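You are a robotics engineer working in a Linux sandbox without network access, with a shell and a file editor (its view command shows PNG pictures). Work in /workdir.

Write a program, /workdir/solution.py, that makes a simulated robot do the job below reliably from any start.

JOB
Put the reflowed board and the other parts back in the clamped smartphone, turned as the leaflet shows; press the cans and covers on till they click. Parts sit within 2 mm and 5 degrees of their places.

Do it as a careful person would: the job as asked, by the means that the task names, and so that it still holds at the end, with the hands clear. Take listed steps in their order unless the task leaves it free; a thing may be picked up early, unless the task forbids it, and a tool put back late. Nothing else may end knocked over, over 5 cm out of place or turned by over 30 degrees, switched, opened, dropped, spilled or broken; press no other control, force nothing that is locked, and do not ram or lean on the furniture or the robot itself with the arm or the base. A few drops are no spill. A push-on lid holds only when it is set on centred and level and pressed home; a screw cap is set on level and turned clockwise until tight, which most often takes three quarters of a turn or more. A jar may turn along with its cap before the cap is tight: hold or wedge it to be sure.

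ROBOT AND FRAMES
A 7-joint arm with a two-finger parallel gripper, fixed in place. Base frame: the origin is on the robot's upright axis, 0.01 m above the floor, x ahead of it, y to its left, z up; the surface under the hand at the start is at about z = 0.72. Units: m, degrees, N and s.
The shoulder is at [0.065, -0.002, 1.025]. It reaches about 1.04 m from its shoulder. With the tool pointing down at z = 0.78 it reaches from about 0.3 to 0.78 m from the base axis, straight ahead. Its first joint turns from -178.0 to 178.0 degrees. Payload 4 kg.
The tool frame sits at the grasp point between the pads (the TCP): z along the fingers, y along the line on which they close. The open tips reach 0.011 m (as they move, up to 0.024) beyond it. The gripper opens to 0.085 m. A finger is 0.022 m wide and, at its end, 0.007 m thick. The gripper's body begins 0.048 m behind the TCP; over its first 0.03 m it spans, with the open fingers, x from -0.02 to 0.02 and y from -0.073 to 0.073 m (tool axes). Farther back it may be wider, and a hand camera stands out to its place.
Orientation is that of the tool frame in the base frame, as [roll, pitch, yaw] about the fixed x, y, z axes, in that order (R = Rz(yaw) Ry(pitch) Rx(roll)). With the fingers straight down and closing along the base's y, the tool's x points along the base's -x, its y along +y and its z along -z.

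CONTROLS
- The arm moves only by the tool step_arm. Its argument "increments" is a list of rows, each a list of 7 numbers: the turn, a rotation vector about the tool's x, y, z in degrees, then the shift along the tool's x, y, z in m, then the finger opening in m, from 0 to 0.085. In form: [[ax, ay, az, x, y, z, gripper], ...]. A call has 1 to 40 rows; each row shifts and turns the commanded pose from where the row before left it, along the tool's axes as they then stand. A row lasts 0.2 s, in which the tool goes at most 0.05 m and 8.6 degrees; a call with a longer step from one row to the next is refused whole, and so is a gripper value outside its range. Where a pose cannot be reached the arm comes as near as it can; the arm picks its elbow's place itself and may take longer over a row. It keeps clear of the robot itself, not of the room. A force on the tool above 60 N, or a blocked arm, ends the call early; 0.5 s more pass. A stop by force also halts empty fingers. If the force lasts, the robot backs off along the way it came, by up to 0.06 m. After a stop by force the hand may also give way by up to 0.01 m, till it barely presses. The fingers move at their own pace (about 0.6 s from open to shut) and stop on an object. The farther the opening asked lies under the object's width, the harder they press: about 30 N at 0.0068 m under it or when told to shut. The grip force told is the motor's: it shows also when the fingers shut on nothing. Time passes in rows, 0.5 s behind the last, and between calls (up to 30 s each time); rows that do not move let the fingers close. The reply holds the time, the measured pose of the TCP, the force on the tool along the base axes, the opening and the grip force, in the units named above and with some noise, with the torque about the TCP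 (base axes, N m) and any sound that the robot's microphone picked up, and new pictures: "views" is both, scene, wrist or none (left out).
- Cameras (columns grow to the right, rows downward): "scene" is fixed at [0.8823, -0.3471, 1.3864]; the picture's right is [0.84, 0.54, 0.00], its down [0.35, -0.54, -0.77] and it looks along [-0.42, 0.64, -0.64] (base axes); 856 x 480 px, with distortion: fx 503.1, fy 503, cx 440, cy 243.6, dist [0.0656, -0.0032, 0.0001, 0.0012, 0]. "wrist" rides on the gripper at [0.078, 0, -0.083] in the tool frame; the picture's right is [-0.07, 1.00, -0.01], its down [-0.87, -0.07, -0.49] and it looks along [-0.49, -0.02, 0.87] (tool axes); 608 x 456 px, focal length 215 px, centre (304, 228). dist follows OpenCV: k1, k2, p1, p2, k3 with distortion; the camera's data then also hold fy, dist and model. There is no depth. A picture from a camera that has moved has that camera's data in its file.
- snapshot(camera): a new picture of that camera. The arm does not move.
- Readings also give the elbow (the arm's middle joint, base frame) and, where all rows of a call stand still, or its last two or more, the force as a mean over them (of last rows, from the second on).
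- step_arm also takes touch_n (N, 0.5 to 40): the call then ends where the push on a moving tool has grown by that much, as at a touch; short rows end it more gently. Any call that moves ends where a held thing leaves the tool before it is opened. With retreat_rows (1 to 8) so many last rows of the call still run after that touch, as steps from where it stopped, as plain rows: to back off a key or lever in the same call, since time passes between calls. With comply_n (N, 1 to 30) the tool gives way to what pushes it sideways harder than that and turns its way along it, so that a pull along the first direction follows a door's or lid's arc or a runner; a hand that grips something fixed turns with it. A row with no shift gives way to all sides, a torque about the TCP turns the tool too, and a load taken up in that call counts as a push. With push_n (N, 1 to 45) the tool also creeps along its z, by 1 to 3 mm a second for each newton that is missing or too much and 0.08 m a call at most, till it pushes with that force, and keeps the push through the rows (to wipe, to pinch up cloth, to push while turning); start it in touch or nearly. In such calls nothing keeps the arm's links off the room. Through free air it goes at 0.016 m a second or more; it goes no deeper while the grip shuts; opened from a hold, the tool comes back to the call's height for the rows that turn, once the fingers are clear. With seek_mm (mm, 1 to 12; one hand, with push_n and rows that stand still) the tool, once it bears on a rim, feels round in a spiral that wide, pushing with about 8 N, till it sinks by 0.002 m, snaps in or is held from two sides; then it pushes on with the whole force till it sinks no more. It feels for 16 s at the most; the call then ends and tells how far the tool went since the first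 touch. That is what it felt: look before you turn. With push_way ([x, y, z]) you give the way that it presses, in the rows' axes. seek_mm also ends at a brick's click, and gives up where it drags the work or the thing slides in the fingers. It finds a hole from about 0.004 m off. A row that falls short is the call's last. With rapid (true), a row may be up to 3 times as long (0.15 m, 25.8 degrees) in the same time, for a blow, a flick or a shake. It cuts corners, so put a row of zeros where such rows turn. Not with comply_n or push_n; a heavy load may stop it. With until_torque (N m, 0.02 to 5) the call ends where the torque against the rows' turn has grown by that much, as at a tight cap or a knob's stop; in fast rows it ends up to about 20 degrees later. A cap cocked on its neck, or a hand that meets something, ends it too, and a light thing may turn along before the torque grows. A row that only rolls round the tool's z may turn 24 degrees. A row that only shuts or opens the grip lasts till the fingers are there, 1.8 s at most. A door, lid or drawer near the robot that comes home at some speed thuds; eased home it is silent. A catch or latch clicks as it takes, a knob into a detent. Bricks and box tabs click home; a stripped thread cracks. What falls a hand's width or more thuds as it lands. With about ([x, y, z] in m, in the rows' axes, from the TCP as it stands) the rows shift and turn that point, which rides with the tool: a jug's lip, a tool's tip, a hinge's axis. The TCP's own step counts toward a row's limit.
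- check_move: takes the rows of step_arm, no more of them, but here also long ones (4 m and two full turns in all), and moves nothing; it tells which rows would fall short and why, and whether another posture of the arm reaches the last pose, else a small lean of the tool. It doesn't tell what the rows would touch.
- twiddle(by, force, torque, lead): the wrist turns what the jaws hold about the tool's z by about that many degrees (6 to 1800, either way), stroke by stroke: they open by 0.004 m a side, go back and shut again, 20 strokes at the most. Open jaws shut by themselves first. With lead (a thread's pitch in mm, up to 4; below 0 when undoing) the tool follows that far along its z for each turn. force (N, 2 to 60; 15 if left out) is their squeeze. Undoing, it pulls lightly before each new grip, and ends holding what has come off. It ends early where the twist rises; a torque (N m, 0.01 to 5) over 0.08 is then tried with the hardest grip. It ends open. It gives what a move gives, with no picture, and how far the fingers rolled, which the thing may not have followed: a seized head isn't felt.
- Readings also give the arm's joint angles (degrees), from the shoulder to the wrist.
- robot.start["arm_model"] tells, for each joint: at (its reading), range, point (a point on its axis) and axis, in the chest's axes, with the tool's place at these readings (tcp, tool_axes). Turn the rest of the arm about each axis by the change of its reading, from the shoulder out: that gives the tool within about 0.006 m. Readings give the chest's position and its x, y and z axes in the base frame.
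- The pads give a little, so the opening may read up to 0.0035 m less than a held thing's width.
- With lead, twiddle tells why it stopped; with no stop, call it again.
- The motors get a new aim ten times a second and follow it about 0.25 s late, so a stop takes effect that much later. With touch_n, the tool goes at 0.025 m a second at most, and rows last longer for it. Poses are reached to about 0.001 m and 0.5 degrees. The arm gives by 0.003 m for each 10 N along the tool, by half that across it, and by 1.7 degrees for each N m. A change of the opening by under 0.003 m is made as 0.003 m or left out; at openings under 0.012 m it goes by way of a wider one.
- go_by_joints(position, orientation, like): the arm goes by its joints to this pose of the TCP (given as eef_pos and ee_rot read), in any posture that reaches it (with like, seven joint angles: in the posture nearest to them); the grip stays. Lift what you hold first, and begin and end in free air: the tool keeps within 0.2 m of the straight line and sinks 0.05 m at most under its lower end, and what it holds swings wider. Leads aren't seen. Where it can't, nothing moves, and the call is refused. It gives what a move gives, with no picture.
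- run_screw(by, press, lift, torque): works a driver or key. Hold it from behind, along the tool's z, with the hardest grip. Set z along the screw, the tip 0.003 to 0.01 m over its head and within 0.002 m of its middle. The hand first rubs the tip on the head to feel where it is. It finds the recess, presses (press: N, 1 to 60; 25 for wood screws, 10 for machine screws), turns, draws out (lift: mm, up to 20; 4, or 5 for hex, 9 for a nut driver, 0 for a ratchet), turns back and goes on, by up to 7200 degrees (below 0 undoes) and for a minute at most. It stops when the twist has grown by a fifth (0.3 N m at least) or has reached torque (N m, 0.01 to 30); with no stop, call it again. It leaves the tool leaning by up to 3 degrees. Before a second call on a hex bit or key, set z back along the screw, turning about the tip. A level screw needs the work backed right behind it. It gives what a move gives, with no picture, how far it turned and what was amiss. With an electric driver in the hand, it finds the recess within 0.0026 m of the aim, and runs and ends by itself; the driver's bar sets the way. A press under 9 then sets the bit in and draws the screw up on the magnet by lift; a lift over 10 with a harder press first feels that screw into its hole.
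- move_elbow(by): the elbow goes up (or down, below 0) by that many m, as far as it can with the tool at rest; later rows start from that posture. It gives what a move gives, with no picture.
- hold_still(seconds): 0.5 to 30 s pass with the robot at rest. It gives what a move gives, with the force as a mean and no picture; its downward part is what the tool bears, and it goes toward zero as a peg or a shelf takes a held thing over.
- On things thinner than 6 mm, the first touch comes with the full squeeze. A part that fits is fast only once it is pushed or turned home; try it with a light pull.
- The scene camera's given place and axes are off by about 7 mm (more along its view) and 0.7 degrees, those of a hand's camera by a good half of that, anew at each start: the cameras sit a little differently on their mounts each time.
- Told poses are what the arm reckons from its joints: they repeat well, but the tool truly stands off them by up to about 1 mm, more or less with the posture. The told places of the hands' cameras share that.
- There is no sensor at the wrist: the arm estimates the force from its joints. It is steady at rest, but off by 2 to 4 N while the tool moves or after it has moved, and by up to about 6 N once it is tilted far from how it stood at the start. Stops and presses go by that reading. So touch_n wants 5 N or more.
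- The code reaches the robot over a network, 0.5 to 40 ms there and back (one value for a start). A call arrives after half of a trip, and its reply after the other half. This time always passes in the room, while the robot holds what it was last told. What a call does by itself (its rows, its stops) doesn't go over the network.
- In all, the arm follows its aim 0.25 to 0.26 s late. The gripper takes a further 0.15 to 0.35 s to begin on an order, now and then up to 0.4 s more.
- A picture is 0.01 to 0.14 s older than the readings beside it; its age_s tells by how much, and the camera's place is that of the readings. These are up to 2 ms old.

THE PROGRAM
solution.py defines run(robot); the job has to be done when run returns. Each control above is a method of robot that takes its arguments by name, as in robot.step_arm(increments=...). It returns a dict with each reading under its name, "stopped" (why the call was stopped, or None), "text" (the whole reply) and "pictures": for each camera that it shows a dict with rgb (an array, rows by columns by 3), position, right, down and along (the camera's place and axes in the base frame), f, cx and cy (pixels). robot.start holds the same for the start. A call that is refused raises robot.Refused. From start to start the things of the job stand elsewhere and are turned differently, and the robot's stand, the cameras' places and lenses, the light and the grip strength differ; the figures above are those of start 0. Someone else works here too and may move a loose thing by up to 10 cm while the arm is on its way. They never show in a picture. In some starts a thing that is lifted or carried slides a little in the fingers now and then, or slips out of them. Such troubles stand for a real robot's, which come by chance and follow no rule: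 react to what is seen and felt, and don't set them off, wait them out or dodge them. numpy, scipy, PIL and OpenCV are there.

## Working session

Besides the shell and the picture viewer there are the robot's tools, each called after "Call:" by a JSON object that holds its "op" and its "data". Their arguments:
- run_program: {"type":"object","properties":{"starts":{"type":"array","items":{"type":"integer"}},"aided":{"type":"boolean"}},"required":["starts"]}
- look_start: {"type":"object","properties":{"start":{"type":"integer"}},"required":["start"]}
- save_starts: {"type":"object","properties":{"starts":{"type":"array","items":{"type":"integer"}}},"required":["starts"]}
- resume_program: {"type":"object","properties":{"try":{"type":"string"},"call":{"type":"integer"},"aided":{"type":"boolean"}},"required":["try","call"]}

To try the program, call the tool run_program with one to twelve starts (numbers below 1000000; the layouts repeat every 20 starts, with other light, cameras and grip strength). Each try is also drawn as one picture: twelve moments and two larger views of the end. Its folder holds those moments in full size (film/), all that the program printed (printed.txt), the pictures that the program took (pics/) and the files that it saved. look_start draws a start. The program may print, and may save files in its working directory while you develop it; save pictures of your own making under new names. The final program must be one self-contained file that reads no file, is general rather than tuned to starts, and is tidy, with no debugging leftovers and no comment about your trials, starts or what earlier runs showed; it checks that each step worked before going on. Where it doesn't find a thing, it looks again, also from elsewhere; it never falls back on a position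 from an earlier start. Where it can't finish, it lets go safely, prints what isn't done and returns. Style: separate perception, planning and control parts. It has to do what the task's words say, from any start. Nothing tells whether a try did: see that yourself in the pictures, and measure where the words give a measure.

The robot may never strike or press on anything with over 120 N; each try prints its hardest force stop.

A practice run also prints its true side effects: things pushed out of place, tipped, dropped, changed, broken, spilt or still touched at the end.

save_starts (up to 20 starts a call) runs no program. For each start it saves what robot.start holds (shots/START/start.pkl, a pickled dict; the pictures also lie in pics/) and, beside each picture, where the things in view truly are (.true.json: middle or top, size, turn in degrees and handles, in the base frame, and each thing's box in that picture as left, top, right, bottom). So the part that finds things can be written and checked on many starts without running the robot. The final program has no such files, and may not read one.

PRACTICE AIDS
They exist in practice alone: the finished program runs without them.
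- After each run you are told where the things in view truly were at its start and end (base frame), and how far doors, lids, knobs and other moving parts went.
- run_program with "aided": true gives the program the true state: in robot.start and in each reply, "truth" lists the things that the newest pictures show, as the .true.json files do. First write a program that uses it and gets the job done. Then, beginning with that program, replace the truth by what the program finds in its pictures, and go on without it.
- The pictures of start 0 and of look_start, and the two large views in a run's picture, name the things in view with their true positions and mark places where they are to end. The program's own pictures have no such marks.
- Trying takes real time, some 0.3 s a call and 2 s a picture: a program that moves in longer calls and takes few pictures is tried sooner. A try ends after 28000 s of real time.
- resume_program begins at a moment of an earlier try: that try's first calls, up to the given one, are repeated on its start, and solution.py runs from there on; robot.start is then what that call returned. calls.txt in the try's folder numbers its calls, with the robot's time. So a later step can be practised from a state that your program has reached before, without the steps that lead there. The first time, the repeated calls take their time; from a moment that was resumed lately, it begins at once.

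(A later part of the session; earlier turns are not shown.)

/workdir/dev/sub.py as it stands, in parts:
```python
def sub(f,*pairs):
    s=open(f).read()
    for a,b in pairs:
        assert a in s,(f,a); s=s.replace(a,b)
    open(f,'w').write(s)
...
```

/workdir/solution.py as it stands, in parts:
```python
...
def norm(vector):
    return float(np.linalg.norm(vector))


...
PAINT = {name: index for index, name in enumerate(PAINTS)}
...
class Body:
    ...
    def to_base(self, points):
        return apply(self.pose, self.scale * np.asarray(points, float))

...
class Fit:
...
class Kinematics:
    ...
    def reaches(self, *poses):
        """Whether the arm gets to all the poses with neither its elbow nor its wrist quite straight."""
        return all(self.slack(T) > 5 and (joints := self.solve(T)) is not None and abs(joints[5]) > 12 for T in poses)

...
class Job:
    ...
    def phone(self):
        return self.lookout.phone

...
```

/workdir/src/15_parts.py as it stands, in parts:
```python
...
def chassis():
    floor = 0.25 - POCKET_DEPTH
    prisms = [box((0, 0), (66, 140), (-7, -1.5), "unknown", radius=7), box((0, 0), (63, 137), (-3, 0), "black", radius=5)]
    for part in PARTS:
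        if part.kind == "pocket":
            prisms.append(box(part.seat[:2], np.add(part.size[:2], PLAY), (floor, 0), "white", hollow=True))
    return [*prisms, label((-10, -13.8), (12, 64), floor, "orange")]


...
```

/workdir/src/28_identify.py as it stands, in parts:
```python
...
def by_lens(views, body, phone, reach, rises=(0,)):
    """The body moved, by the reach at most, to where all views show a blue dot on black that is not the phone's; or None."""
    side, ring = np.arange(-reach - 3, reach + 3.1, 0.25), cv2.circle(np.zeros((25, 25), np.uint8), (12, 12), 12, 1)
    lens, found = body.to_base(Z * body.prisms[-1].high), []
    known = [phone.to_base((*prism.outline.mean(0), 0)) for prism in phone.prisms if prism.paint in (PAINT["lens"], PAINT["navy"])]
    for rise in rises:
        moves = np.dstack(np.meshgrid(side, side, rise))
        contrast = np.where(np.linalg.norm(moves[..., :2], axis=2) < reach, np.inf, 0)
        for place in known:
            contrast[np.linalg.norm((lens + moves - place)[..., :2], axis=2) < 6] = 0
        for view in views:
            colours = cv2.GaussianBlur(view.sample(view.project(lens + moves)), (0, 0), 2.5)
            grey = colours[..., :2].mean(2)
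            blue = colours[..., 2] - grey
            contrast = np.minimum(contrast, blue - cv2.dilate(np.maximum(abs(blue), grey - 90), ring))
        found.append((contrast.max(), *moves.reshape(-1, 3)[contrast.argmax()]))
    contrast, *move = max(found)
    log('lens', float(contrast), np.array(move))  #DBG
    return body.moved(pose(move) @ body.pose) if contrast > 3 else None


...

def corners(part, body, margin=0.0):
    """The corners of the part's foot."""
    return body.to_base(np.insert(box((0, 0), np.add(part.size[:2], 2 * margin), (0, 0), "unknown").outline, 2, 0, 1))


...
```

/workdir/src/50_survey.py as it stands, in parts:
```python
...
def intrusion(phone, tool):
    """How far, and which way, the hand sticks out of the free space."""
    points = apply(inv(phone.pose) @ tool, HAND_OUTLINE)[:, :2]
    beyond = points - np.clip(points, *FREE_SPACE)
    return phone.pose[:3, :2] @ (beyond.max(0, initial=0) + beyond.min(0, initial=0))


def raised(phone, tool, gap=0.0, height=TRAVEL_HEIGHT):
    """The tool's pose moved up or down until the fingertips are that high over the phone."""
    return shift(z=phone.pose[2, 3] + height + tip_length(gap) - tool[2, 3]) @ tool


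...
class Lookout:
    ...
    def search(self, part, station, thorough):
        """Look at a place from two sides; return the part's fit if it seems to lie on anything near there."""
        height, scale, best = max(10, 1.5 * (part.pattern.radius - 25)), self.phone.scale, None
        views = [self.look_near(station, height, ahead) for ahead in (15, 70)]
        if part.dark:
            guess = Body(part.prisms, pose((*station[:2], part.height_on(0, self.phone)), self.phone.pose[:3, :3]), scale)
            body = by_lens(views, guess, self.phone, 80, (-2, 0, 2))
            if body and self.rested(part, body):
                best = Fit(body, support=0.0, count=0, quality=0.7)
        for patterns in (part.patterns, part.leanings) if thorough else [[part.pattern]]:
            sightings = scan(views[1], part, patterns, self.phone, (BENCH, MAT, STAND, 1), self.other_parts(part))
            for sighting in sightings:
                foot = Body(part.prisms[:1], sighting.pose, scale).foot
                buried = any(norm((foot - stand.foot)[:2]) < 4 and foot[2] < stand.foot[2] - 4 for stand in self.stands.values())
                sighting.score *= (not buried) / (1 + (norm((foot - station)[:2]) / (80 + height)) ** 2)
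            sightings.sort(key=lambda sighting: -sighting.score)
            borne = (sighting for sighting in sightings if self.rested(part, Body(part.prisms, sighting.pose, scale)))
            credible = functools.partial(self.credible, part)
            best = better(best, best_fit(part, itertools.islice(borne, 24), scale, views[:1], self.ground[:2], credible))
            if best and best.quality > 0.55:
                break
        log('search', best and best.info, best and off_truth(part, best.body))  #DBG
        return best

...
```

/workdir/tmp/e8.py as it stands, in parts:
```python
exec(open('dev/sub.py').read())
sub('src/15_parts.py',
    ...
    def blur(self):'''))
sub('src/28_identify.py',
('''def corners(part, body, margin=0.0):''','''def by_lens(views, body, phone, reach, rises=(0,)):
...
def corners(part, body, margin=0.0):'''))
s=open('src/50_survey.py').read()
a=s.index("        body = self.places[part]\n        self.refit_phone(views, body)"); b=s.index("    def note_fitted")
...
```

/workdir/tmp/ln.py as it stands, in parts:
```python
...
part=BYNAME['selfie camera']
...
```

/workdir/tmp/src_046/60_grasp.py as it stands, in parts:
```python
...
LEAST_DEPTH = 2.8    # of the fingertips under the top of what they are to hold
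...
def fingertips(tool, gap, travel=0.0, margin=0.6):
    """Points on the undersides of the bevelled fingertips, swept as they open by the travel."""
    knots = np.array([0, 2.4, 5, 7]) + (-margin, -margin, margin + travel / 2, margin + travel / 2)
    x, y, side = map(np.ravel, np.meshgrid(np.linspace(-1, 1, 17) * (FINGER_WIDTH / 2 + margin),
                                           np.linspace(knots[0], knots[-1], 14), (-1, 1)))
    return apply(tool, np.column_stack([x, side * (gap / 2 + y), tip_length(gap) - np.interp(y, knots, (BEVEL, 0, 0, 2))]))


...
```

```bash
cd /workdir && cat src/60_grasp.py
```

```text
# =============================================================================================
# Planning: how to hold a part
# =============================================================================================

BEVEL = 2.5          # the pads begin this far above the fingertips
LEAST_DEPTH = 2.8    # of the fingertips under the top of what they are to hold
UNDERCUT = {"pocket": 1.0, "can": 6.0, "cover": 4.0, "tray": 6.0, "back": -0.5}    # of the fingertips under a part's foot
REST_HEIGHT = {"pocket": 2.4, "can": 1.5, "cover": 1.3, "tray": 0.0, "back": 1.0}  # where it is let go at the lowest
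SLANT_HEIGHT = 60.0  # over the phone, where the hand changes its slant
SLANTS = 0, 25, 40, 55, 63, 68
SLIDE = 25.0         # how far a hemmed-in part is moved at a time
APPROACH, RELEASE = 12.0, 3.0                                                      # how far the fingers open round it


@dataclass
class Grasp:
    body: Body          # the part, in that one of its like turns to which the hold refers
    hold: np.ndarray    # the tool's pose in the part's frame
    width: float
    depth: float
    cost: float
    room: float = APPROACH
    goal: np.ndarray = None   # about where the tool is to let go

    @property
    def opening(self):
        """The gap with which the fingers go down round the part."""
        return max(min(self.width + self.room, 70), self.width + APPROACH / 2)

    @property
    def tool(self):
        return self.body.pose @ self.hold

    def cleared(self, obstacles, floor, margin):
        """The grasp, raised until the hand is above the obstacles and the floor."""
        points = hand_hull(self.tool, self.width, self.opening - self.width, margin)
        loss = max(0.0, overlap(points, obstacles) + margin / 3, floor - points[:, 2].min())
        return replace(self, hold=inv(self.body.pose) @ shift(z=loss) @ self.tool, depth=self.depth - loss,
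                       cost=self.cost + 3 * loss + (APPROACH - self.room) / 4)


def fingertips(tool, gap, travel=0.0, margin=0.6):
    """Points on the undersides of the bevelled fingertips, swept as they open by the travel."""
    knots = np.array([0, 2.4, 5, 7]) + (-margin, -margin, margin + travel / 2, margin + travel / 2)
    x, y, side = map(np.ravel, np.meshgrid(np.linspace(-1, 1, 17) * (FINGER_WIDTH / 2 + margin),
                                           np.linspace(knots[0], knots[-1], 14), (-1, 1)))
    return apply(tool, np.column_stack([x, side * (gap / 2 + y), tip_length(gap) - np.interp(y, knots, (BEVEL, 0, 0, 2))]))


def hand_hull(tool, gap, travel=0.0, margin=0.6):
    """Points on the fingertips, and on as much of the fingers, the gripper's body and the wrist as comes low enough to matter."""
    back, share, side, face = map(np.ravel, np.meshgrid(np.arange(2.5, 100, 2.5), np.linspace(0, 1, 7), (-1, 1), (-1, 0, 1)))
    inner = np.where(back < 70, gap / 2, 0)
    outer = np.interp(back, (2, 9, 33, 70), (*np.add((7, 13, 18), (gap + travel) / 2), 73))
    flanks = np.column_stack([face * np.where(back < 32, FINGER_WIDTH / 2, 20),
                              side * (inner + share * (outer - inner)), tip_length(gap) - back])
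    back, angle = map(np.ravel, np.meshgrid(np.arange(100, 200, 5), np.radians(np.arange(0, 360, 5))))
    radius = np.interp(back, (100, 110, 125), (40, 53, 60))
    wrist = np.column_stack([radius * np.cos(angle), radius * np.sin(angle), tip_length(gap) - back])
    points = np.vstack([fingertips(tool, gap, travel, margin), apply(tool, flanks), apply(tool, wrist)])
    return points[points[:, 2] < points[:, 2].min() + 6 - BENCH]


def overlap(points, bodies):
    """How far the points have to rise to lie above the bodies."""
    rise = -np.inf
    for body in bodies:
        near = points[np.all((points > body.points.min(0))[:, :2] & (points < body.points.max(0))[:, :2], axis=1)]
        near = near[near[:, 2] < max(body.points[:, 2].max(), points[:, 2].min()) + 3]
        if len(near):
            rise = max(rise, float(np.max(from_above([body], near)[0] - near[:, 2])))
    return rise


def release_height(part, tool, width, phone):
    """How far above this pose of the tool the fingers can let go without touching the phone."""
    return max(overlap(fingertips(tool, width, RELEASE), [phone]) + 0.5, REST_HEIGHT[part.kind])


def holds(part, body, leans):
    """The ways to take a part by two opposite sides, with the hand leaning about the line of the grip."""
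    size = body.scale * np.array(part.size)
    for quarter, lean in itertools.product(range(4), leans):
        length, width, top = size[quarter % 2], size[1 - quarter % 2], size[2]
        offsets, depth = np.array([0, -0.5, 0.5, -1, 1]) * (52 if part.kind == "back" else 7), top + UNDERCUT[part.kind]
        if part.kind == "pocket" and part.thin:   # the pads reach under a bare board, and must miss its stand
            offsets, depth = np.array([-1, 1] * bool(width > length)) * (FINGER_WIDTH / 2 + 1.5 + 0.1 * length), top + 3.8
        if part.kind == "tray":
            width, top = body.scale * CAP_WIDTH, body.scale * CAP_TOP
            offsets = [] if quarter % 2 else [(body.scale * CAP_X + 6.5) * (1 - quarter)]
        for offset in offsets if width < 78 else []:
            middle = np.clip(offset, *np.multiply((-1, 1), max(0, length - FINGER_WIDTH) / 2))
            corner = np.sign(lean) * FINGER_WIDTH / 2 * (part.kind == "back")
            hold = (hand_down(Z * (top - depth), 90 * quarter) @ shift(x=middle) @ turn(y=lean)
                    @ shift(x=offset - middle + corner, z=-tip_length(width)))
            yield Grasp(body, hold, width, depth, 0.8 * abs(offset / offsets[-1]) + 0.15 * abs(lean) + 0.02 * width)


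def grasps(part, body, on_stand, phone, obstacles, kinematics):
    """The holds from above that leave room for the hand both where the part lies and at its seat."""
    far = min(kinematics.slack(raised(phone, hand_down(b.foot, 0))) - margin for b, margin in ((body, 30), (phone, 70))) < 0
    floor, rooms = (-np.inf, [APPROACH]) if on_stand else (body.points[:, 2].min(), [APPROACH, APPROACH / 2])
    most = far * (21 if part.kind == "back" else 15)
    for hold in holds(part, body, range(-most, most + 1, 3)) if tilt_of(body.pose) < 40 else []:
        there = part.seat_in(phone) @ hold.hold
        drop = release_height(part, there, hold.width, phone)
        for T, room in itertools.product(part.like_poses(body.pose), rooms):
            grasp = replace(hold, body=body.moved(T), room=room, goal=there).cleared(obstacles, floor, 0.6)
            twists = np.array([kinematics.twist(grasp.tool), kinematics.twist(there)]) / 300
            if grasp.depth > LEAST_DEPTH + max(0.6 * part.thin, norm(hold.hold[:2, 3]) / 20 - 0.4) and not intrusion(phone, grasp.tool).any():
                yield replace(grasp, cost=grasp.cost + drop + twists @ twists + np.ptp(twists) ** 2)


def slanting(point, heading, slant, gap):
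    """The tool's pose with the fingers slanting down toward the heading and their lower corners at the point."""
    return hand_down(point, heading) @ turn(y=slant) @ shift(x=FINGER_WIDTH / 2, z=-tip_length(gap))


def lying_blocks(part, body):
    """For each block by which a part can be pinched: the pose of its lowest face, and its size along those axes."""
    R = max(Rotation.create_group("O").as_matrix(), key=lambda R: body.pose[2, :3] @ R[:, 2])
    size = body.scale * abs(np.array(part.size) @ R)
    base = body.pose @ pose(Z * body.scale * part.size[2] / 2, R) @ shift(z=-size[2] / 2)
    under = np.clip(base[2, 3] - body.points[:, 2].min() - 0.3, 0, 2)   # the pads may reach under a block that is raised
    for angle in (0, 30, 60) if part.symmetry > 4 and abs(R[2, 2]) > 0.5 else [0]:
        yield base @ shift(z=-under) @ turn(z=angle), size + under * Z
    for foot, size in part.knobs if body.upright else ():
        yield body.pose @ pose(body.scale * np.array(foot)), body.scale * np.array(size)


def upset(part, body):
    """How much work is left if a part is let go in this pose. A thin one must not stay on its edge, where it hardly shows."""
    if part.thin:
        return np.interp(tilt_of(body.pose), (0, 70, 78, 80, 180), (0, 7, 12, 40, 18))
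    return np.interp(tilt_of(body.pose), (0, 45, 70, 102, 120, 180), (0, 4, 9, 10, 20, 18))


def rolled(part, grasp, slant):
    """The slant at which the fingers can let a pinched part go nearest to upright, and not from too high."""
    def badness(other):
        T = slanting(np.zeros(3), 0, other, grasp.width)
        body = grasp.body.moved(T @ inv(grasp.hold))
        fall = body.points[:, 2].min() - fingertips(T, grasp.width, margin=0)[:, 2].min()
        return upset(part, body) + 0.01 * abs(other - slant) + (0.2 if part.thin else 3) * max(0.0, fall - 2)

    return min(range(-42, SLANTS[-1] + 1), key=badness)


def laid_down(part, grasp, slant, stand, phone, kinematics):
    """The ways to set a pinched part on a stand, so that it lies, or topples, onto the middle."""
    other = rolled(part, grasp, slant)
    T = slanting(np.zeros(3), 0, other, grasp.width)
    body = grasp.body.moved(T @ inv(grasp.hold))
    topple = X * np.sign(slant - other) * 0.35 * np.ptp(body.points[:, 2]) * (not body.upright)
    T = pose(np.append(-(topple + body.foot)[:2], stand.points[:, 2].max() - body.points[:, 2].min())) @ T
    for skew in range(0, 360, 15):
        goal = pose(stand.foot * (1, 1, 0), rot(Z * (yaw_of(stand.pose) - yaw_of(body.pose) + skew))) @ T
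        if kinematics.slack(raised(phone, goal, height=SLANT_HEIGHT)) > 5 and not intrusion(phone, goal).any():
            swivel = kinematics.twist(goal) - kinematics.twist(grasp.tool)
            yield replace(grasp, goal=goal, cost=grasp.cost + upset(part, body) + (swivel / 150) ** 2 + kinematics.strain(goal))


def pinches(part, body, stand, phone, obstacles, kinematics):
    """The ways to bring a fallen part to a stand. The corners of slanting pads reach lower than upright ones."""
    for (base, size), quarter, slant, at_end, room in itertools.product(
            lying_blocks(part, body), range(4), SLANTS, (False, True), (APPROACH, APPROACH / 2)):
        length, width = size[quarter % 2], size[1 - quarter % 2]
        ahead = BEVEL * np.sin(np.radians(slant)) - at_end * (length / 2 - 2.5)
        T = base @ turn(z=90 * quarter) @ slanting(X * ahead, 0, slant, width)
        grasp = Grasp(body, inv(body.pose) @ T, width, size[2], at_end + slant / 50 + kinematics.strain(T), room)
        grasp = grasp.cleared(obstacles, body.points[:, 2].min(), 0.0)
        bite = grasp.depth - BEVEL * np.cos(np.radians(slant))
        grasp.cost -= 3 * min(bite, 1.0)
        if bite > 0.2 + 0.3 * (slant < 30) and 2.5 < width < 72 and not intrusion(phone, T).any():
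            if kinematics.reaches(T, raised(phone, T, height=SLANT_HEIGHT)):
                for way in laid_down(part, grasp, slant, stand, phone, kinematics):
                    skew = wrap(yaw_of(way.goal @ inv(way.hold)) - yaw_of(stand.pose), 180)
                    yield replace(way, cost=way.cost + abs(skew) / 6 * (part.thin and body.upright))


def choose(choices, phone, kinematics, failed, height=TRAVEL_HEIGHT, suits=bool):
    """The best of the suitable grasps that the arm reaches, if possible unlike those that have failed."""
    def cost(grasp):
        alike = [T for T in failed if abs(T[:3, 1] @ grasp.tool[:3, 1]) > 0.8]
        return grasp.cost + sum(6 / (1 + (norm(T[:3, 3] - grasp.tool[:3, 3]) / 25) ** 2) for T in alike)

    for grasp in sorted(choices, key=cost):
        ends = grasp.goal, grasp.tool
        if suits(grasp) and kinematics.reaches(*(raised(phone, T, height=height) for T in ends), *ends):
            return grasp
    return None


def slides(part, body, phone, obstacles, kinematics):
    """The ways to give a hemmed-in part more room: their cost, the part's goal, and the pose of the shut fingers.

    On a mat the fingers have to push it from behind; without that pose, they drag it by its top.
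    """
    low, high = body.points[:, 2].min(), body.points[:, 2].max()
    walls = [other for other in obstacles if other.points[:, 2].max() > low + 1]
    inward = kinematics.outward(body.foot) + 180
    outline = np.insert(body.points[:, :2], 2, low, 1)
    for angle in range(-180, 180, 20):
        way = rot(Z * (inward + angle)) @ X
        goal, place = pose(SLIDE * way) @ body.pose, apply(inv(phone.pose), body.foot + 2 * SLIDE * way)[:2]
        cost = abs(angle) / 90 + norm(place - np.clip(place, *BENCH_TOP))
        cost += sum(np.clip(overlap(outline + step * way, walls), 0, 2) * (1 + 2 * (step <= SLIDE)) for step in range(5, 50, 5))
        cost += 8 * (overlap((body.foot + 1.3 * SLIDE * way)[None], obstacles) < -3)   # it would fall off an edge
        yield cost + (12 if abs(low - part.height_on(MAT, phone)) < 1.5 else 3), goal, None
        for quarter, aside in itertools.product(range(0, 4, 1 + part.thin), (0, -1, 1)):
            behind, across = ((FINGER_WIDTH / 2, 4), (7, FINGER_WIDTH / 2 - 2))[quarter % 2]
            point = body.foot + way * (((outline - body.foot) @ way).min() - behind - 2) + aside * across * np.cross(Z, way)
            T = hand_down(np.append(point[:2], low + tip_length(0)), inward + angle + 90 * quarter)
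            loss = max(overlap(hand_hull(pose(step * way) @ T, 0), walls) for step in np.linspace(0, SLIDE, 4))
            if loss < high - low - 1.5 and not intrusion(phone, T).any() and kinematics.reaches(T, raised(phone, T)):
                yield cost + abs(aside) + (kinematics.twist(T) / 200) ** 2, goal, shift(z=max(loss, 0)) @ T


def nudges(part, body, phone, obstacles, kinematics):
    """The same for the back cover. It is pushed along its length, or by its nearer end toward the robot if it lies far off."""
    far = kinematics.slack(raised(phone, hand_down(body.foot, 0))) < 30
    outward = rot(Z * kinematics.outward(body.foot)) @ X
    yield 12, pose(-SLIDE * outward) @ body.pose, None
    for (quarter, aside), flip in itertools.product([(1, 0), (3, 0)] + int(far) * [(0, -0.35), (0, 0.35), (2, -0.35), (2, 0.35)], (0, 180)):
        frame, size = body.pose @ turn(z=90 * quarter), body.scale * np.array(part.size)
        way = unit(frame[:3, 0] * (1, 1, 0))
        point = apply(frame, (-(size[quarter % 2] + FINGER_WIDTH) / 2 - 5, aside * size[1], 1))
        T = within_reach(hand_down(point, bearing(way) + flip), phone, kinematics)
        T = shift(z=max(0, *(overlap(hand_hull(pose(step * way) @ T, 0), obstacles) for step in (0, SLIDE)))) @ T
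        place = apply(inv(phone.pose), body.foot + 2 * SLIDE * way)[:2]
        cost = 2 * way @ outward + aside * frame[:3, 1] @ outward * 6 + norm(place - np.clip(place, *BENCH_TOP))
        if fingertips(T, 0)[:, 2].min() < point[2] + 4 and not intrusion(phone, T).any() and kinematics.reaches(T, raised(phone, T)):
            yield cost + kinematics.strain(T), pose(SLIDE * way) @ body.pose, T


def within_reach(T, phone, kinematics):
    """The tool's pose with its shut fingertips at this pose, leaned outward as far as the arm needs to come from above."""
    lift = raised(phone, T) @ inv(T)
    return inv(lift) @ kinematics.leaned(lift @ T, 8) @ shift(z=-tip_length(0))


def pressing_pose(part, body, phone, obstacles, kinematics, heading):
    """The tool's pose with its shut fingers on a body, clear of the obstacles and turned little from a heading."""
    choices, middle = [], np.append(body.foot[:2], body.points[:, 2].max())
    aside = 3.5 * (part.symmetry >= 4)   # a round top is touched with one fingertip, and not by its rim between both
    for quarter, x, y in itertools.product(range(4), (0, -7, 7), (0, -3.5, 3.5)):
        T = within_reach(hand_down(middle, yaw_of(phone.pose) + 90 * quarter) @ shift(x, y), phone, kinematics)
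        sink = overlap(fingertips(T, 0, margin=0), [body])
        if np.isfinite(sink) and not intrusion(phone, T).any():
            T = shift(z=sink) @ T
            cost = max(overlap(hand_hull(T, 0), obstacles), -1.0) + 0.05 * np.hypot(x, abs(y) - aside)
            choices.append((cost + abs(wrap(bearing(T[:3, 0]) - heading)) / 1500, len(choices), T))
    for *_, T in sorted(choices):
        if kinematics.reaches(raised(phone, T)):
            return T
    raise Hopeless("the arm does not reach it")
```

```bash
cd /workdir && cat src/40_arm.py
```

```text
# =============================================================================================
# Control: the arm
# =============================================================================================

class Trouble(Exception):
    """A step did not work out."""


class Hopeless(Trouble):
    """A step did not work out, and another try would do no better."""


class Kinematics:
    """The arm's joints, for the posture with the elbow straight up."""

    def __init__(self, start):
        model = start["arm_model"]
        chest = pose(1000 * np.array(start["chest position"]), np.array(start["chest axes"]).T)
        self.zero = np.array(model["at"])
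        self.low, self.high = np.array(model["range"]).T
        self.points = apply(chest, 1000 * np.array(model["point"]))
        self.axes = unit(np.array(model["axis"]) @ chest[:3, :3].T)
        tool_axes = Rotation.from_matrix(np.array(model["tool_axes"]).T).as_matrix()
        self.tool = chest @ pose(1000 * np.array(model["tcp"]), tool_axes)
        self.shoulder = np.append(self.points[0, :2], self.points[1, 2])
        self.upper_arm = norm(self.points[3] - self.points[1])
        self.forearm = norm(self.points[5] - self.points[3])
        self.hand = norm(self.tool[:3, 3] - self.points[5])

    def forward(self, joints):
        """The tool's pose and its Jacobian."""
        T, points, axes = np.eye(4), [], []
        for point, axis, angle in zip(self.points, self.axes, joints - self.zero):
            points.append(apply(T, point))
            axes.append(T[:3, :3] @ axis)
            R = rot(axis * angle)
            T = T @ pose(point - R @ point, R)
        T = T @ self.tool
        return T, np.vstack([np.radians(np.cross(axes, T[:3, 3] - np.array(points))).T, np.array(axes).T])

    def outward(self, position):
        return bearing(position[:2] - self.shoulder[:2])

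    def twist(self, T):
        """How far the camera's side of the hand is turned from outward."""
        return wrap(bearing(T[:3, 1]) + 90 - self.outward(T[:3, 3]))

    def slack(self, T):
        """How much farther the wrist could still go from the shoulder."""
        return self.upper_arm + self.forearm - norm(apply(T, -self.hand * Z) - self.shoulder)

    def strain(self, T):
        """How awkward a pose is: with the hand twisted far, or the wrist drawn close to the body."""
        return (self.twist(T) / 200) ** 2 + max(0.0, 400 - norm((apply(T, -self.hand * Z) - self.shoulder)[:2])) / 50

    def solve(self, T):
        """Joint angles for a tool pose, or None if it is out of reach. The elbow tips aside only if it has to."""
        if self.slack(T) < 3:
            return None
        wrist = apply(T, -self.hand * Z) - self.shoulder
        a, b, c = self.upper_arm, self.forearm, norm(wrist)
        bend = np.degrees(np.arccos(np.clip((c * c - a * a - b * b) / (2 * a * b), -1, 1)))
        lift = np.degrees(np.arccos(wrist[2] / c) - np.arccos(np.clip((a * a + c * c - b * b) / (2 * a * c), -1, 1)))
        out, twist = bearing(wrist), self.twist(T)
        local = rot(-Y * (lift + bend)) @ rot(-Z * out) @ T[:3, 2]
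        joints = np.array([out, lift, 0, bend, -bearing(local), np.degrees(np.arccos(np.clip(local[2], -1, 1))), twist])
        free = [0, 1, 3, 4, 5, 6]
        for joints[2] in (0, 25, -25, 45, -45):
            for _ in range(20):
                reached, jacobian = self.forward(joints)
                error = np.append(T[:3, 3] - reached[:3, 3], rotvec(T @ inv(reached)))
                if norm(error) < 0.01:
                    break
                step = np.linalg.lstsq(jacobian[:, free], error, rcond=None)[0]
                joints[free] = wrap(joints[free] + step * min(1.0, 20 / np.abs(step).max()))
            mirrored = wrap(joints * (1, 1, 1, 1, 1, -1, 1) + (0, 0, 0, 0, 180, 0, 180))   # the wrist bent the other way
            for choice in sorted((joints, mirrored), key=lambda angles: norm(angles[4:] - (0, 60, twist))):
                if norm(error) < 0.01 and np.all((choice > self.low + 4) & (choice < self.high - 4)):
                    if max(abs(choice[4]), abs(choice[6] - twist)) < 125:
                        return choice
        return None

    def reaches(self, *poses):
        """Whether the arm gets to all the poses with neither its elbow nor its wrist quite straight."""
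        return all(self.slack(T) > 5 and (joints := self.solve(T)) is not None and abs(joints[5]) > 12 for T in poses)

    def leaned(self, T, slack=5.0):
        """The pose, leaned outward as far as it takes to reach it."""
        axis = rot(Z * self.outward(T[:3, 3])) @ -Y
        for angle in range(40):
            leaned = pose(T[:3, 3], rot(angle * axis) @ T[:3, :3])
            if self.slack(leaned) > slack:
                break
        return leaned


class Arm:
    """Moves the tool and keeps track of the pose that it is commanded to."""

    def __init__(self, robot):
        self.robot = robot
        self.kinematics = Kinematics(robot.start)
        self.clicks = 0       # how many catches were heard to take, less those heard to come open
        self.lost_at = None   # the tool's pose when a thing last left the fingers
        self._read(robot.start)
        self.opening = min(85.0, self.gap)
        self.aim = self.tool

    def _read(self, reply):
        self.reply = reply
        self.tool = pose(1000 * np.array(reply["eef_pos"]),
                         Rotation.from_euler("xyz", reply["ee_rot"], degrees=True).as_matrix())
        self.joints = np.array(reply["joint angles"])
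        self.force = np.array(reply["force"])
        self.gap = 1000 * reply["finger_gap"]
        self.squeeze = reply["grasp_force"]
        self.stopped = reply["stopped"]
        heard = " ".join(line for line in reply["text"].splitlines() if line.startswith("heard"))
        self.clicks += ("snap" in heard or "click" in heard) - ("pop" in heard)
        hook(self)  #DBG

    def _call(self, control, **arguments):
        """One call of the robot. Only a stop because a thing has left the fingers is no trouble."""
        try:
            self._read(control(**arguments))
        except self.robot.Refused as refusal:
            self.aim = self.tool
            raise Trouble(f"the robot refused a move ({refusal})") from refusal
        if self.stopped:
            self.aim = self.tool
            if "left the tool" not in self.reply["text"]:
                raise Trouble(f"the arm was stopped ({self.stopped})")
            self.lost_at = self.tool

    def _follow(self, waypoints, **options):
        """One call through the waypoints, in the robot's own resolution so that the aim stays known."""
        rows = []
        for waypoint in waypoints:
            step = inv(self.aim) @ waypoint
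            angles, offset = np.round(rotvec(step), 2), np.round(step[:3, 3], 1)
            self.aim = self.aim @ pose(offset, rot(angles))
            rows.append([float(v) for v in (*angles, *(offset / 1000), round(self.opening, 1) / 1000)])
        self._call(self.robot.step_arm, increments=rows, **options)

    def line(self, target, pace=20.0):
        """Move straight; pace is the length of a row."""
        for _ in range(3):
            step = inv(self.aim) @ target
            count = int(np.clip(np.ceil(max(norm(step[:3, 3]) / pace, norm(rotvec(step)) / 5) - 0.1), 1, 40))
            self._follow([between(self.aim, target, (i + 1) / count) for i in range(count)])
            if not self.stopped:
                return

    def swing(self, target, splits=2):
        """Move by the joints through free air, in legs short enough for the tool to keep its height."""
        joints = self.kinematics.solve(target)
        if joints is None:
            raise Trouble("a pose is out of reach")
        middle = self.kinematics.forward((self.joints + joints) / 2)[0]
        sag = (self.tool[2, 3] + target[2, 3]) / 2 - middle[2, 3]
        if splits and 4 < sag < 150 and self.kinematics.solve(shift(z=sag) @ middle) is not None:
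            self.swing(shift(z=sag) @ middle, splits - 1)
            return self.swing(target, splits - 1)
        for _ in range(3):
            self._call(self.robot.go_by_joints, position=(target[:3, 3] / 1000).tolist(), like=joints.tolist(),
                       orientation=Rotation.from_matrix(target[:3, :3]).as_euler("xyz", degrees=True).tolist())
            if not self.stopped and norm(target[:3, 3] - self.tool[:3, 3]) < 2:
                self.aim = target
                return
        self.aim = self.tool
        raise Trouble("the arm did not get to a pose")

    def slant(self, target):
        """Change the hand's slant on the spot: by the joints, or else in a straight move."""
        try:
            self.swing(target)
        except Trouble:
            self.line(target)
            self.swing(target)

    def travel(self, target):
        """Go to a pose, from and to any slant. The hand is upright on the way, so that what it holds swings little."""
        here, there = (self.kinematics.leaned(hand_down(T[:3, 3], bearing(T[:3, 1]) + 90)) for T in (self.aim, target))
        if tilt_of(self.aim) < 160:
            self.slant(here)
        if tilt_of(target) < 160:
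            self.swing(there)
            self.slant(target)
        else:
            self.swing(target)

    def grip(self, opening):
        before, self.opening = self.opening, float(np.clip(opening, 0, 85))
        if self.opening != before:
            self.line(self.aim)

    def ease_shut(self, opening):
        """Close in the smallest steps that the fingers make, so that they jolt nothing."""
        for gap in np.arange(opening, self.opening - 3, 3.1 if opening > 12 else 3.7)[::-1]:
            self.grip(gap)
        if self.squeeze < 4:   # they may still be on their way
            self._follow([self.aim] * 5)

    def holds(self, width):
        return -1.8 < self.gap - width < 2.5 and self.squeeze > 4

    def rest(self, lift=0.0):
        """Stay where the tool is, or just above, without pressing on anything."""
        self.line(pose(self.tool[:3, 3] + lift * Z, self.aim[:3, :3]))

    def lag(self, way):
        """How far the tool is held back from its aim."""
        return float((self.aim[:3, 3] - self.tool[:3, 3]) @ way)

    def creep(self, target, pace=1.5, give=1.7):
        """Go to the target in short steps; stop early, and return True, if something holds the tool back by the give."""
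        origin, way = self.aim, target[:3, 3] - self.aim[:3, 3]
        count = max(1, round(norm(way) / pace))
        for i in range(count):
            self.line(between(origin, target, (i + 1) / count))
            if self.lag(unit(way)) > give:
                return True
        return False

    def push(self, way, force, reach=55.0, pace=2.5):
        """Push ever harder until something clicks, the force is reached or the robot stops."""
        clicks, idle = self.clicks, self.force
        with contextlib.suppress(Trouble):
            for _ in range(int(reach / pace)):
                self.line(pose(pace * way) @ self.aim)
                if self.clicks > clicks or (idle - self.force) @ way > force or norm(self.force) > 49:
                    break

    def photograph(self, camera):
        """Wait until the arm is at rest and take a picture."""
        self._follow([self.aim], views=camera)
        return self.reply["pictures"][camera]
```

```bash
cd /workdir && cat > tmp/e9.py <<'EOF'
exec(open('dev/sub.py').read())
sub('src/50_survey.py',
("""                best = Fit(body, support=0.0, count=0, quality=0.7)
""","""                best = Fit(body, support=0.0, count=0, quality=0.7)
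                best.info = 'lens'  #DBG
"""))
sub('src/28_identify.py',
("""    known = [phone.to_base((*prism.outline.mean(0), 0)) for prism in phone.prisms if prism.paint in (PAINT["lens"], PAINT["navy"])]
""","""    known = [phone.to_base((*prism.outline.mean(0), 0)) for prism in phone.prisms
             if prism.paint in (PAINT["lens"], PAINT["navy"])]
"""),
("def corners(part, body, margin=0.0):","def corners(part, body):"),
("np.add(part.size[:2], 2 * margin)","part.size[:2]"))
sub('src/60_grasp.py',
("""            if grasp.depth > LEAST_DEPTH + max(0.6 * part.thin, norm(hold.hold[:2, 3]) / 20 - 0.4) and not intrusion(phone, grasp.tool).any():
""","""            least = LEAST_DEPTH + max(0.6 * part.thin, norm(hold.hold[:2, 3]) / 20 - 0.4)
            if grasp.depth > least and not intrusion(phone, grasp.tool).any():
"""),
("""    for (quarter, aside), flip in itertools.product([(1, 0), (3, 0)] + int(far) * [(0, -0.35), (0, 0.35), (2, -0.35), (2, 0.35)], (0, 180)):
""","""    pushes = [(1, 0), (3, 0)] + int(far) * [(0, -0.35), (0, 0.35), (2, -0.35), (2, 0.35)]
    for (quarter, aside), flip in itertools.product(pushes, (0, 180)):
"""),
("""        if fingertips(T, 0)[:, 2].min() < point[2] + 4 and not intrusion(phone, T).any() and kinematics.reaches(T, raised(phone, T)):
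""","""        meets = fingertips(T, 0)[:, 2].min() < point[2] + 4
        if meets and not intrusion(phone, T).any() and kinematics.reaches(T, raised(phone, T)):
"""))
EOF
python tmp/e9.py && ./exp.sh && python -m pyflakes solution.py 2>/dev/null | head; cat src/15_parts.py | sed -n 60,188p
```

```text
    def thin(self):
        """Whether it is too low for upright fingers to take it off a flat surface."""
        return self.size[2] <= 3

    @property
    def dark(self):
        """Whether it is all black but for a lens, so that its outline does not show on the phone."""
        return list(self.pattern.patches) == [BLACK]

    @property
    def blur(self):
        """By how many degrees a picture may mistake its turn or tilt."""
        return 60 / self.pattern.radius

    def off_seat(self, body, phone):
        """The body's pose relative to the part's seat."""
        return min(self.like_poses(inv(self.seat_in(phone)) @ body.pose), key=lambda T: abs(yaw_of(T)))

    def like_poses(self, T):
        return [T @ turn(z=360 * i / self.symmetry) for i in range(self.symmetry)]


def label(centre, size, height, paint):
    return box(centre, size, (height, height + 0.02), paint)


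def spot(centre, diameter, height, paint):
    return disc(centre, diameter, (height, height + 0.02), paint)


def block(name, place, size, paint, symmetry, *details):
    return Part(name, "pocket", (*place, -POCKET_DEPTH), size, symmetry,
                [box((0, 0), size[:2], (0, size[2]), paint), *details])


def camera(name, place, width, height, paint):
    return block(name, place, (width, width, height), paint, 4,
                 disc((0, 0), 0.76 * width, (height, height + 0.75), "black"),
                 spot((0, 0), 0.4 * width, height + 0.75, "lens"))


def fence(centre, size):
    return [box(centre, size, (2.2, 3.3), "silver"),
            box(centre, np.subtract(size, 2), (2.2, 3.3), "green", side="unknown", hollow=True)]


def can(name, place, fence_size):
    size = (*np.add(fence_size, 1.7), 1.8)
    holes = [spot(np.multiply(fence_size, corner) / 4, 0.8, 1.8, "black") for corner in itertools.product((-1, 1), (-1, 1))]
    return Part(name, "can", (*place, 0.4), size, 2, [box((0, 0), size[:2], (0, 1.8), "silver"), *holes], 1.3)


def cover(name, place, size, patch, paint):
    lips = [box((0, side * (size[1] - 1) / 2), (size[0], 1), (0, 2.2), "black") for side in (-1, 1)]
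    return Part(name, "cover", (*place, 0.0), (*size, 3.0), 2,
                [box((0, 0), size, (2.2, 3), "black"), *lips, label((0, 0), patch, 3, paint)], 2.2)


def back_cover():
    prisms = [box((0, 0), (66, 140), (0, 6.5), "blue", radius=7), box((-22.5, 46.1), (15.7, 41), (6.5, 7.9), "black", radius=4)]
    for y, diameter in ((59, 11.2), (44.5, 9.1), (31.5, 7.4)):
        prisms += [spot((-22.5, y), diameter, 7.9, "white"), spot((-22.5, y), 0.64 * diameter, 7.92, "lens")]
    return Part("back cover", "back", (0, 0, -1.5), (66, 140, 6.5), 1, prisms)


PARTS = [  # by the leaflet's steps; within a step, in the order that leaves the fingers most room
    Part("reflowed main board", "pocket", (8.5, 38.5, -POCKET_DEPTH), (42, 35, 2.2), 1,
         [box((0, 0), (42, 35), (1, 2.2), "green"), *fence((6.5, 1), (22, 24)), *fence((-13, 7), (11, 14)),
          box((-13, -11), (11.3, 4.1), (2.2, 2.9), "white", side="unknown")]),
    can("small shield can", (-4.5, 45.5), (11, 14)),
    can("large shield can", (15, 39.5), (22, 24)),
    camera("wide camera", (-22.5, 44.5), 10.5, 4.7, "yellow"),
    camera("macro camera", (-22.5, 31.5), 8.5, 4.3, "copper"),
    camera("main camera", (-22.5, 59), 13, 5.3, "silver"),
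    camera("selfie camera", (0, 62.8), 7, 3.3, "black"),
    block("earpiece", (17, 62.8), (13, 6.5, 3.7), "silver", 2, label((0, 0), (9, 3), 3.7, "black")),
    Part("port board", "pocket", (-10, -57.5, -POCKET_DEPTH), (21, 16, 1.2), 1,
         [box((0, 0), (21, 16), (0, 1.2), "green", side="blue"), label((0, 0), (21, 16), 1.2, "blue"),
          box((0, -4.3), (8.7, 7), (1.2, 3.7), "silver")], knobs=(((0, -4.3, 1.2), (8.7, 7, 2.5)),)),
    block("audio jack", (-26, -58.5), (7, 14, 4.1), "black", 1, box((0, -5), (7.1, 4.1), (0.2, 4.2), "white")),
    Part("coin motor", "pocket", (7.2, -57.5, -POCKET_DEPTH), (9, 9, 3.6), 24,
         [disc((0, 0), 9, (0, 3.6), "silver"), spot((0, 0), 6.4, 3.6, "navy")]),
    block("loudspeaker", (21.8, -57.5), (15.5, 16, 4.3), "black", 1, label((0, -3), (12.3, 8.2), 4.3, "silver")),
    block("phone battery", (0, -13.8), (56, 64, 4.5), "black", 1, label((0, 28.1), (56, 7.8), 4.5, "orange")),
    cover("lower cover", (-4.4, -57.5), (34, 19.5), (22.2, 5.2), "silver"),
    cover("board cover", (8.5, 38.5), (45, 38), (30, 22), "orange"),
    Part("card tray", "tray", (20.2, 36.1, -4.1), (26, 15, 1.3), 1,
         [box((0, 0), (26, 15), (0, 1.3), "silver"), box((CAP_X, 0), (CAP_THICKNESS, CAP_WIDTH), (-0.5, CAP_TOP), "blue"),
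          label((-0.5, 0), (7, 6), 1.3, "yellow")], knobs=(((CAP_X, 0, -0.5), (CAP_THICKNESS, CAP_WIDTH, CAP_TOP + 0.5)),)),
    back_cover(),
]


def chassis():
    floor = 0.25 - POCKET_DEPTH
    prisms = [box((0, 0), (66, 140), (-7, -1.5), "unknown", radius=7), box((0, 0), (63, 137), (-3, 0), "black", radius=5)]
    for part in PARTS:
        if part.kind == "pocket":
            prisms.append(box(part.seat[:2], np.add(part.size[:2], PLAY), (floor, 0), "white", hollow=True))
    return [*prisms, label((-10, -13.8), (12, 64), floor, "orange")]


def clamps():
    return [prism for end in (-1, 1)
            for prism in (box((0, end * 79), (39, 17), (-20, -2), "red"), spot((0, end * 80.5), 8, -2, "white"))]


def fixture():
    """The base plate, its two bolted tabs and the clamps."""
    return [box((0, 0), (100, 190), (BENCH, -21), "unknown"),
            *(box((side * 61, 0), (22, 24), (BENCH, -22), "unknown") for side in (-1, 1)), *clamps()]


def tip_length(gap):
    """How far the fingertips reach beyond the tool point."""
    return float(np.interp(gap, (0, 6, 18, 27, 36, 45, 54, 60, 66, 72, 78, 85),
                           (23.8, 24.3, 24.0, 23.6, 22.9, 21.6, 20.0, 18.7, 17.3, 15.5, 13.6, 10.8)))


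def fingers(tool, gap):
    """A generous hull of the fingers, for telling what they hide."""
    tip, prisms = tip_length(gap), []
    for side in (-1, 1):
        prisms.append(box((0, side * (gap / 2 + 3.6)), (23.5, 8), (tip - 38, tip + 0.5), "hidden"))
        prisms.append(box((0, side * (gap / 2 + 7)), (20, 13), (tip - 38, tip - 3), "hidden"))
        prisms.append(box((0, side * (gap / 2 + 24)), (36, 50), (-60, tip - 33), "hidden"))
    return Body([*prisms, box((0, 0), (60, 150), (-80, -40), "hidden")], tool)
```

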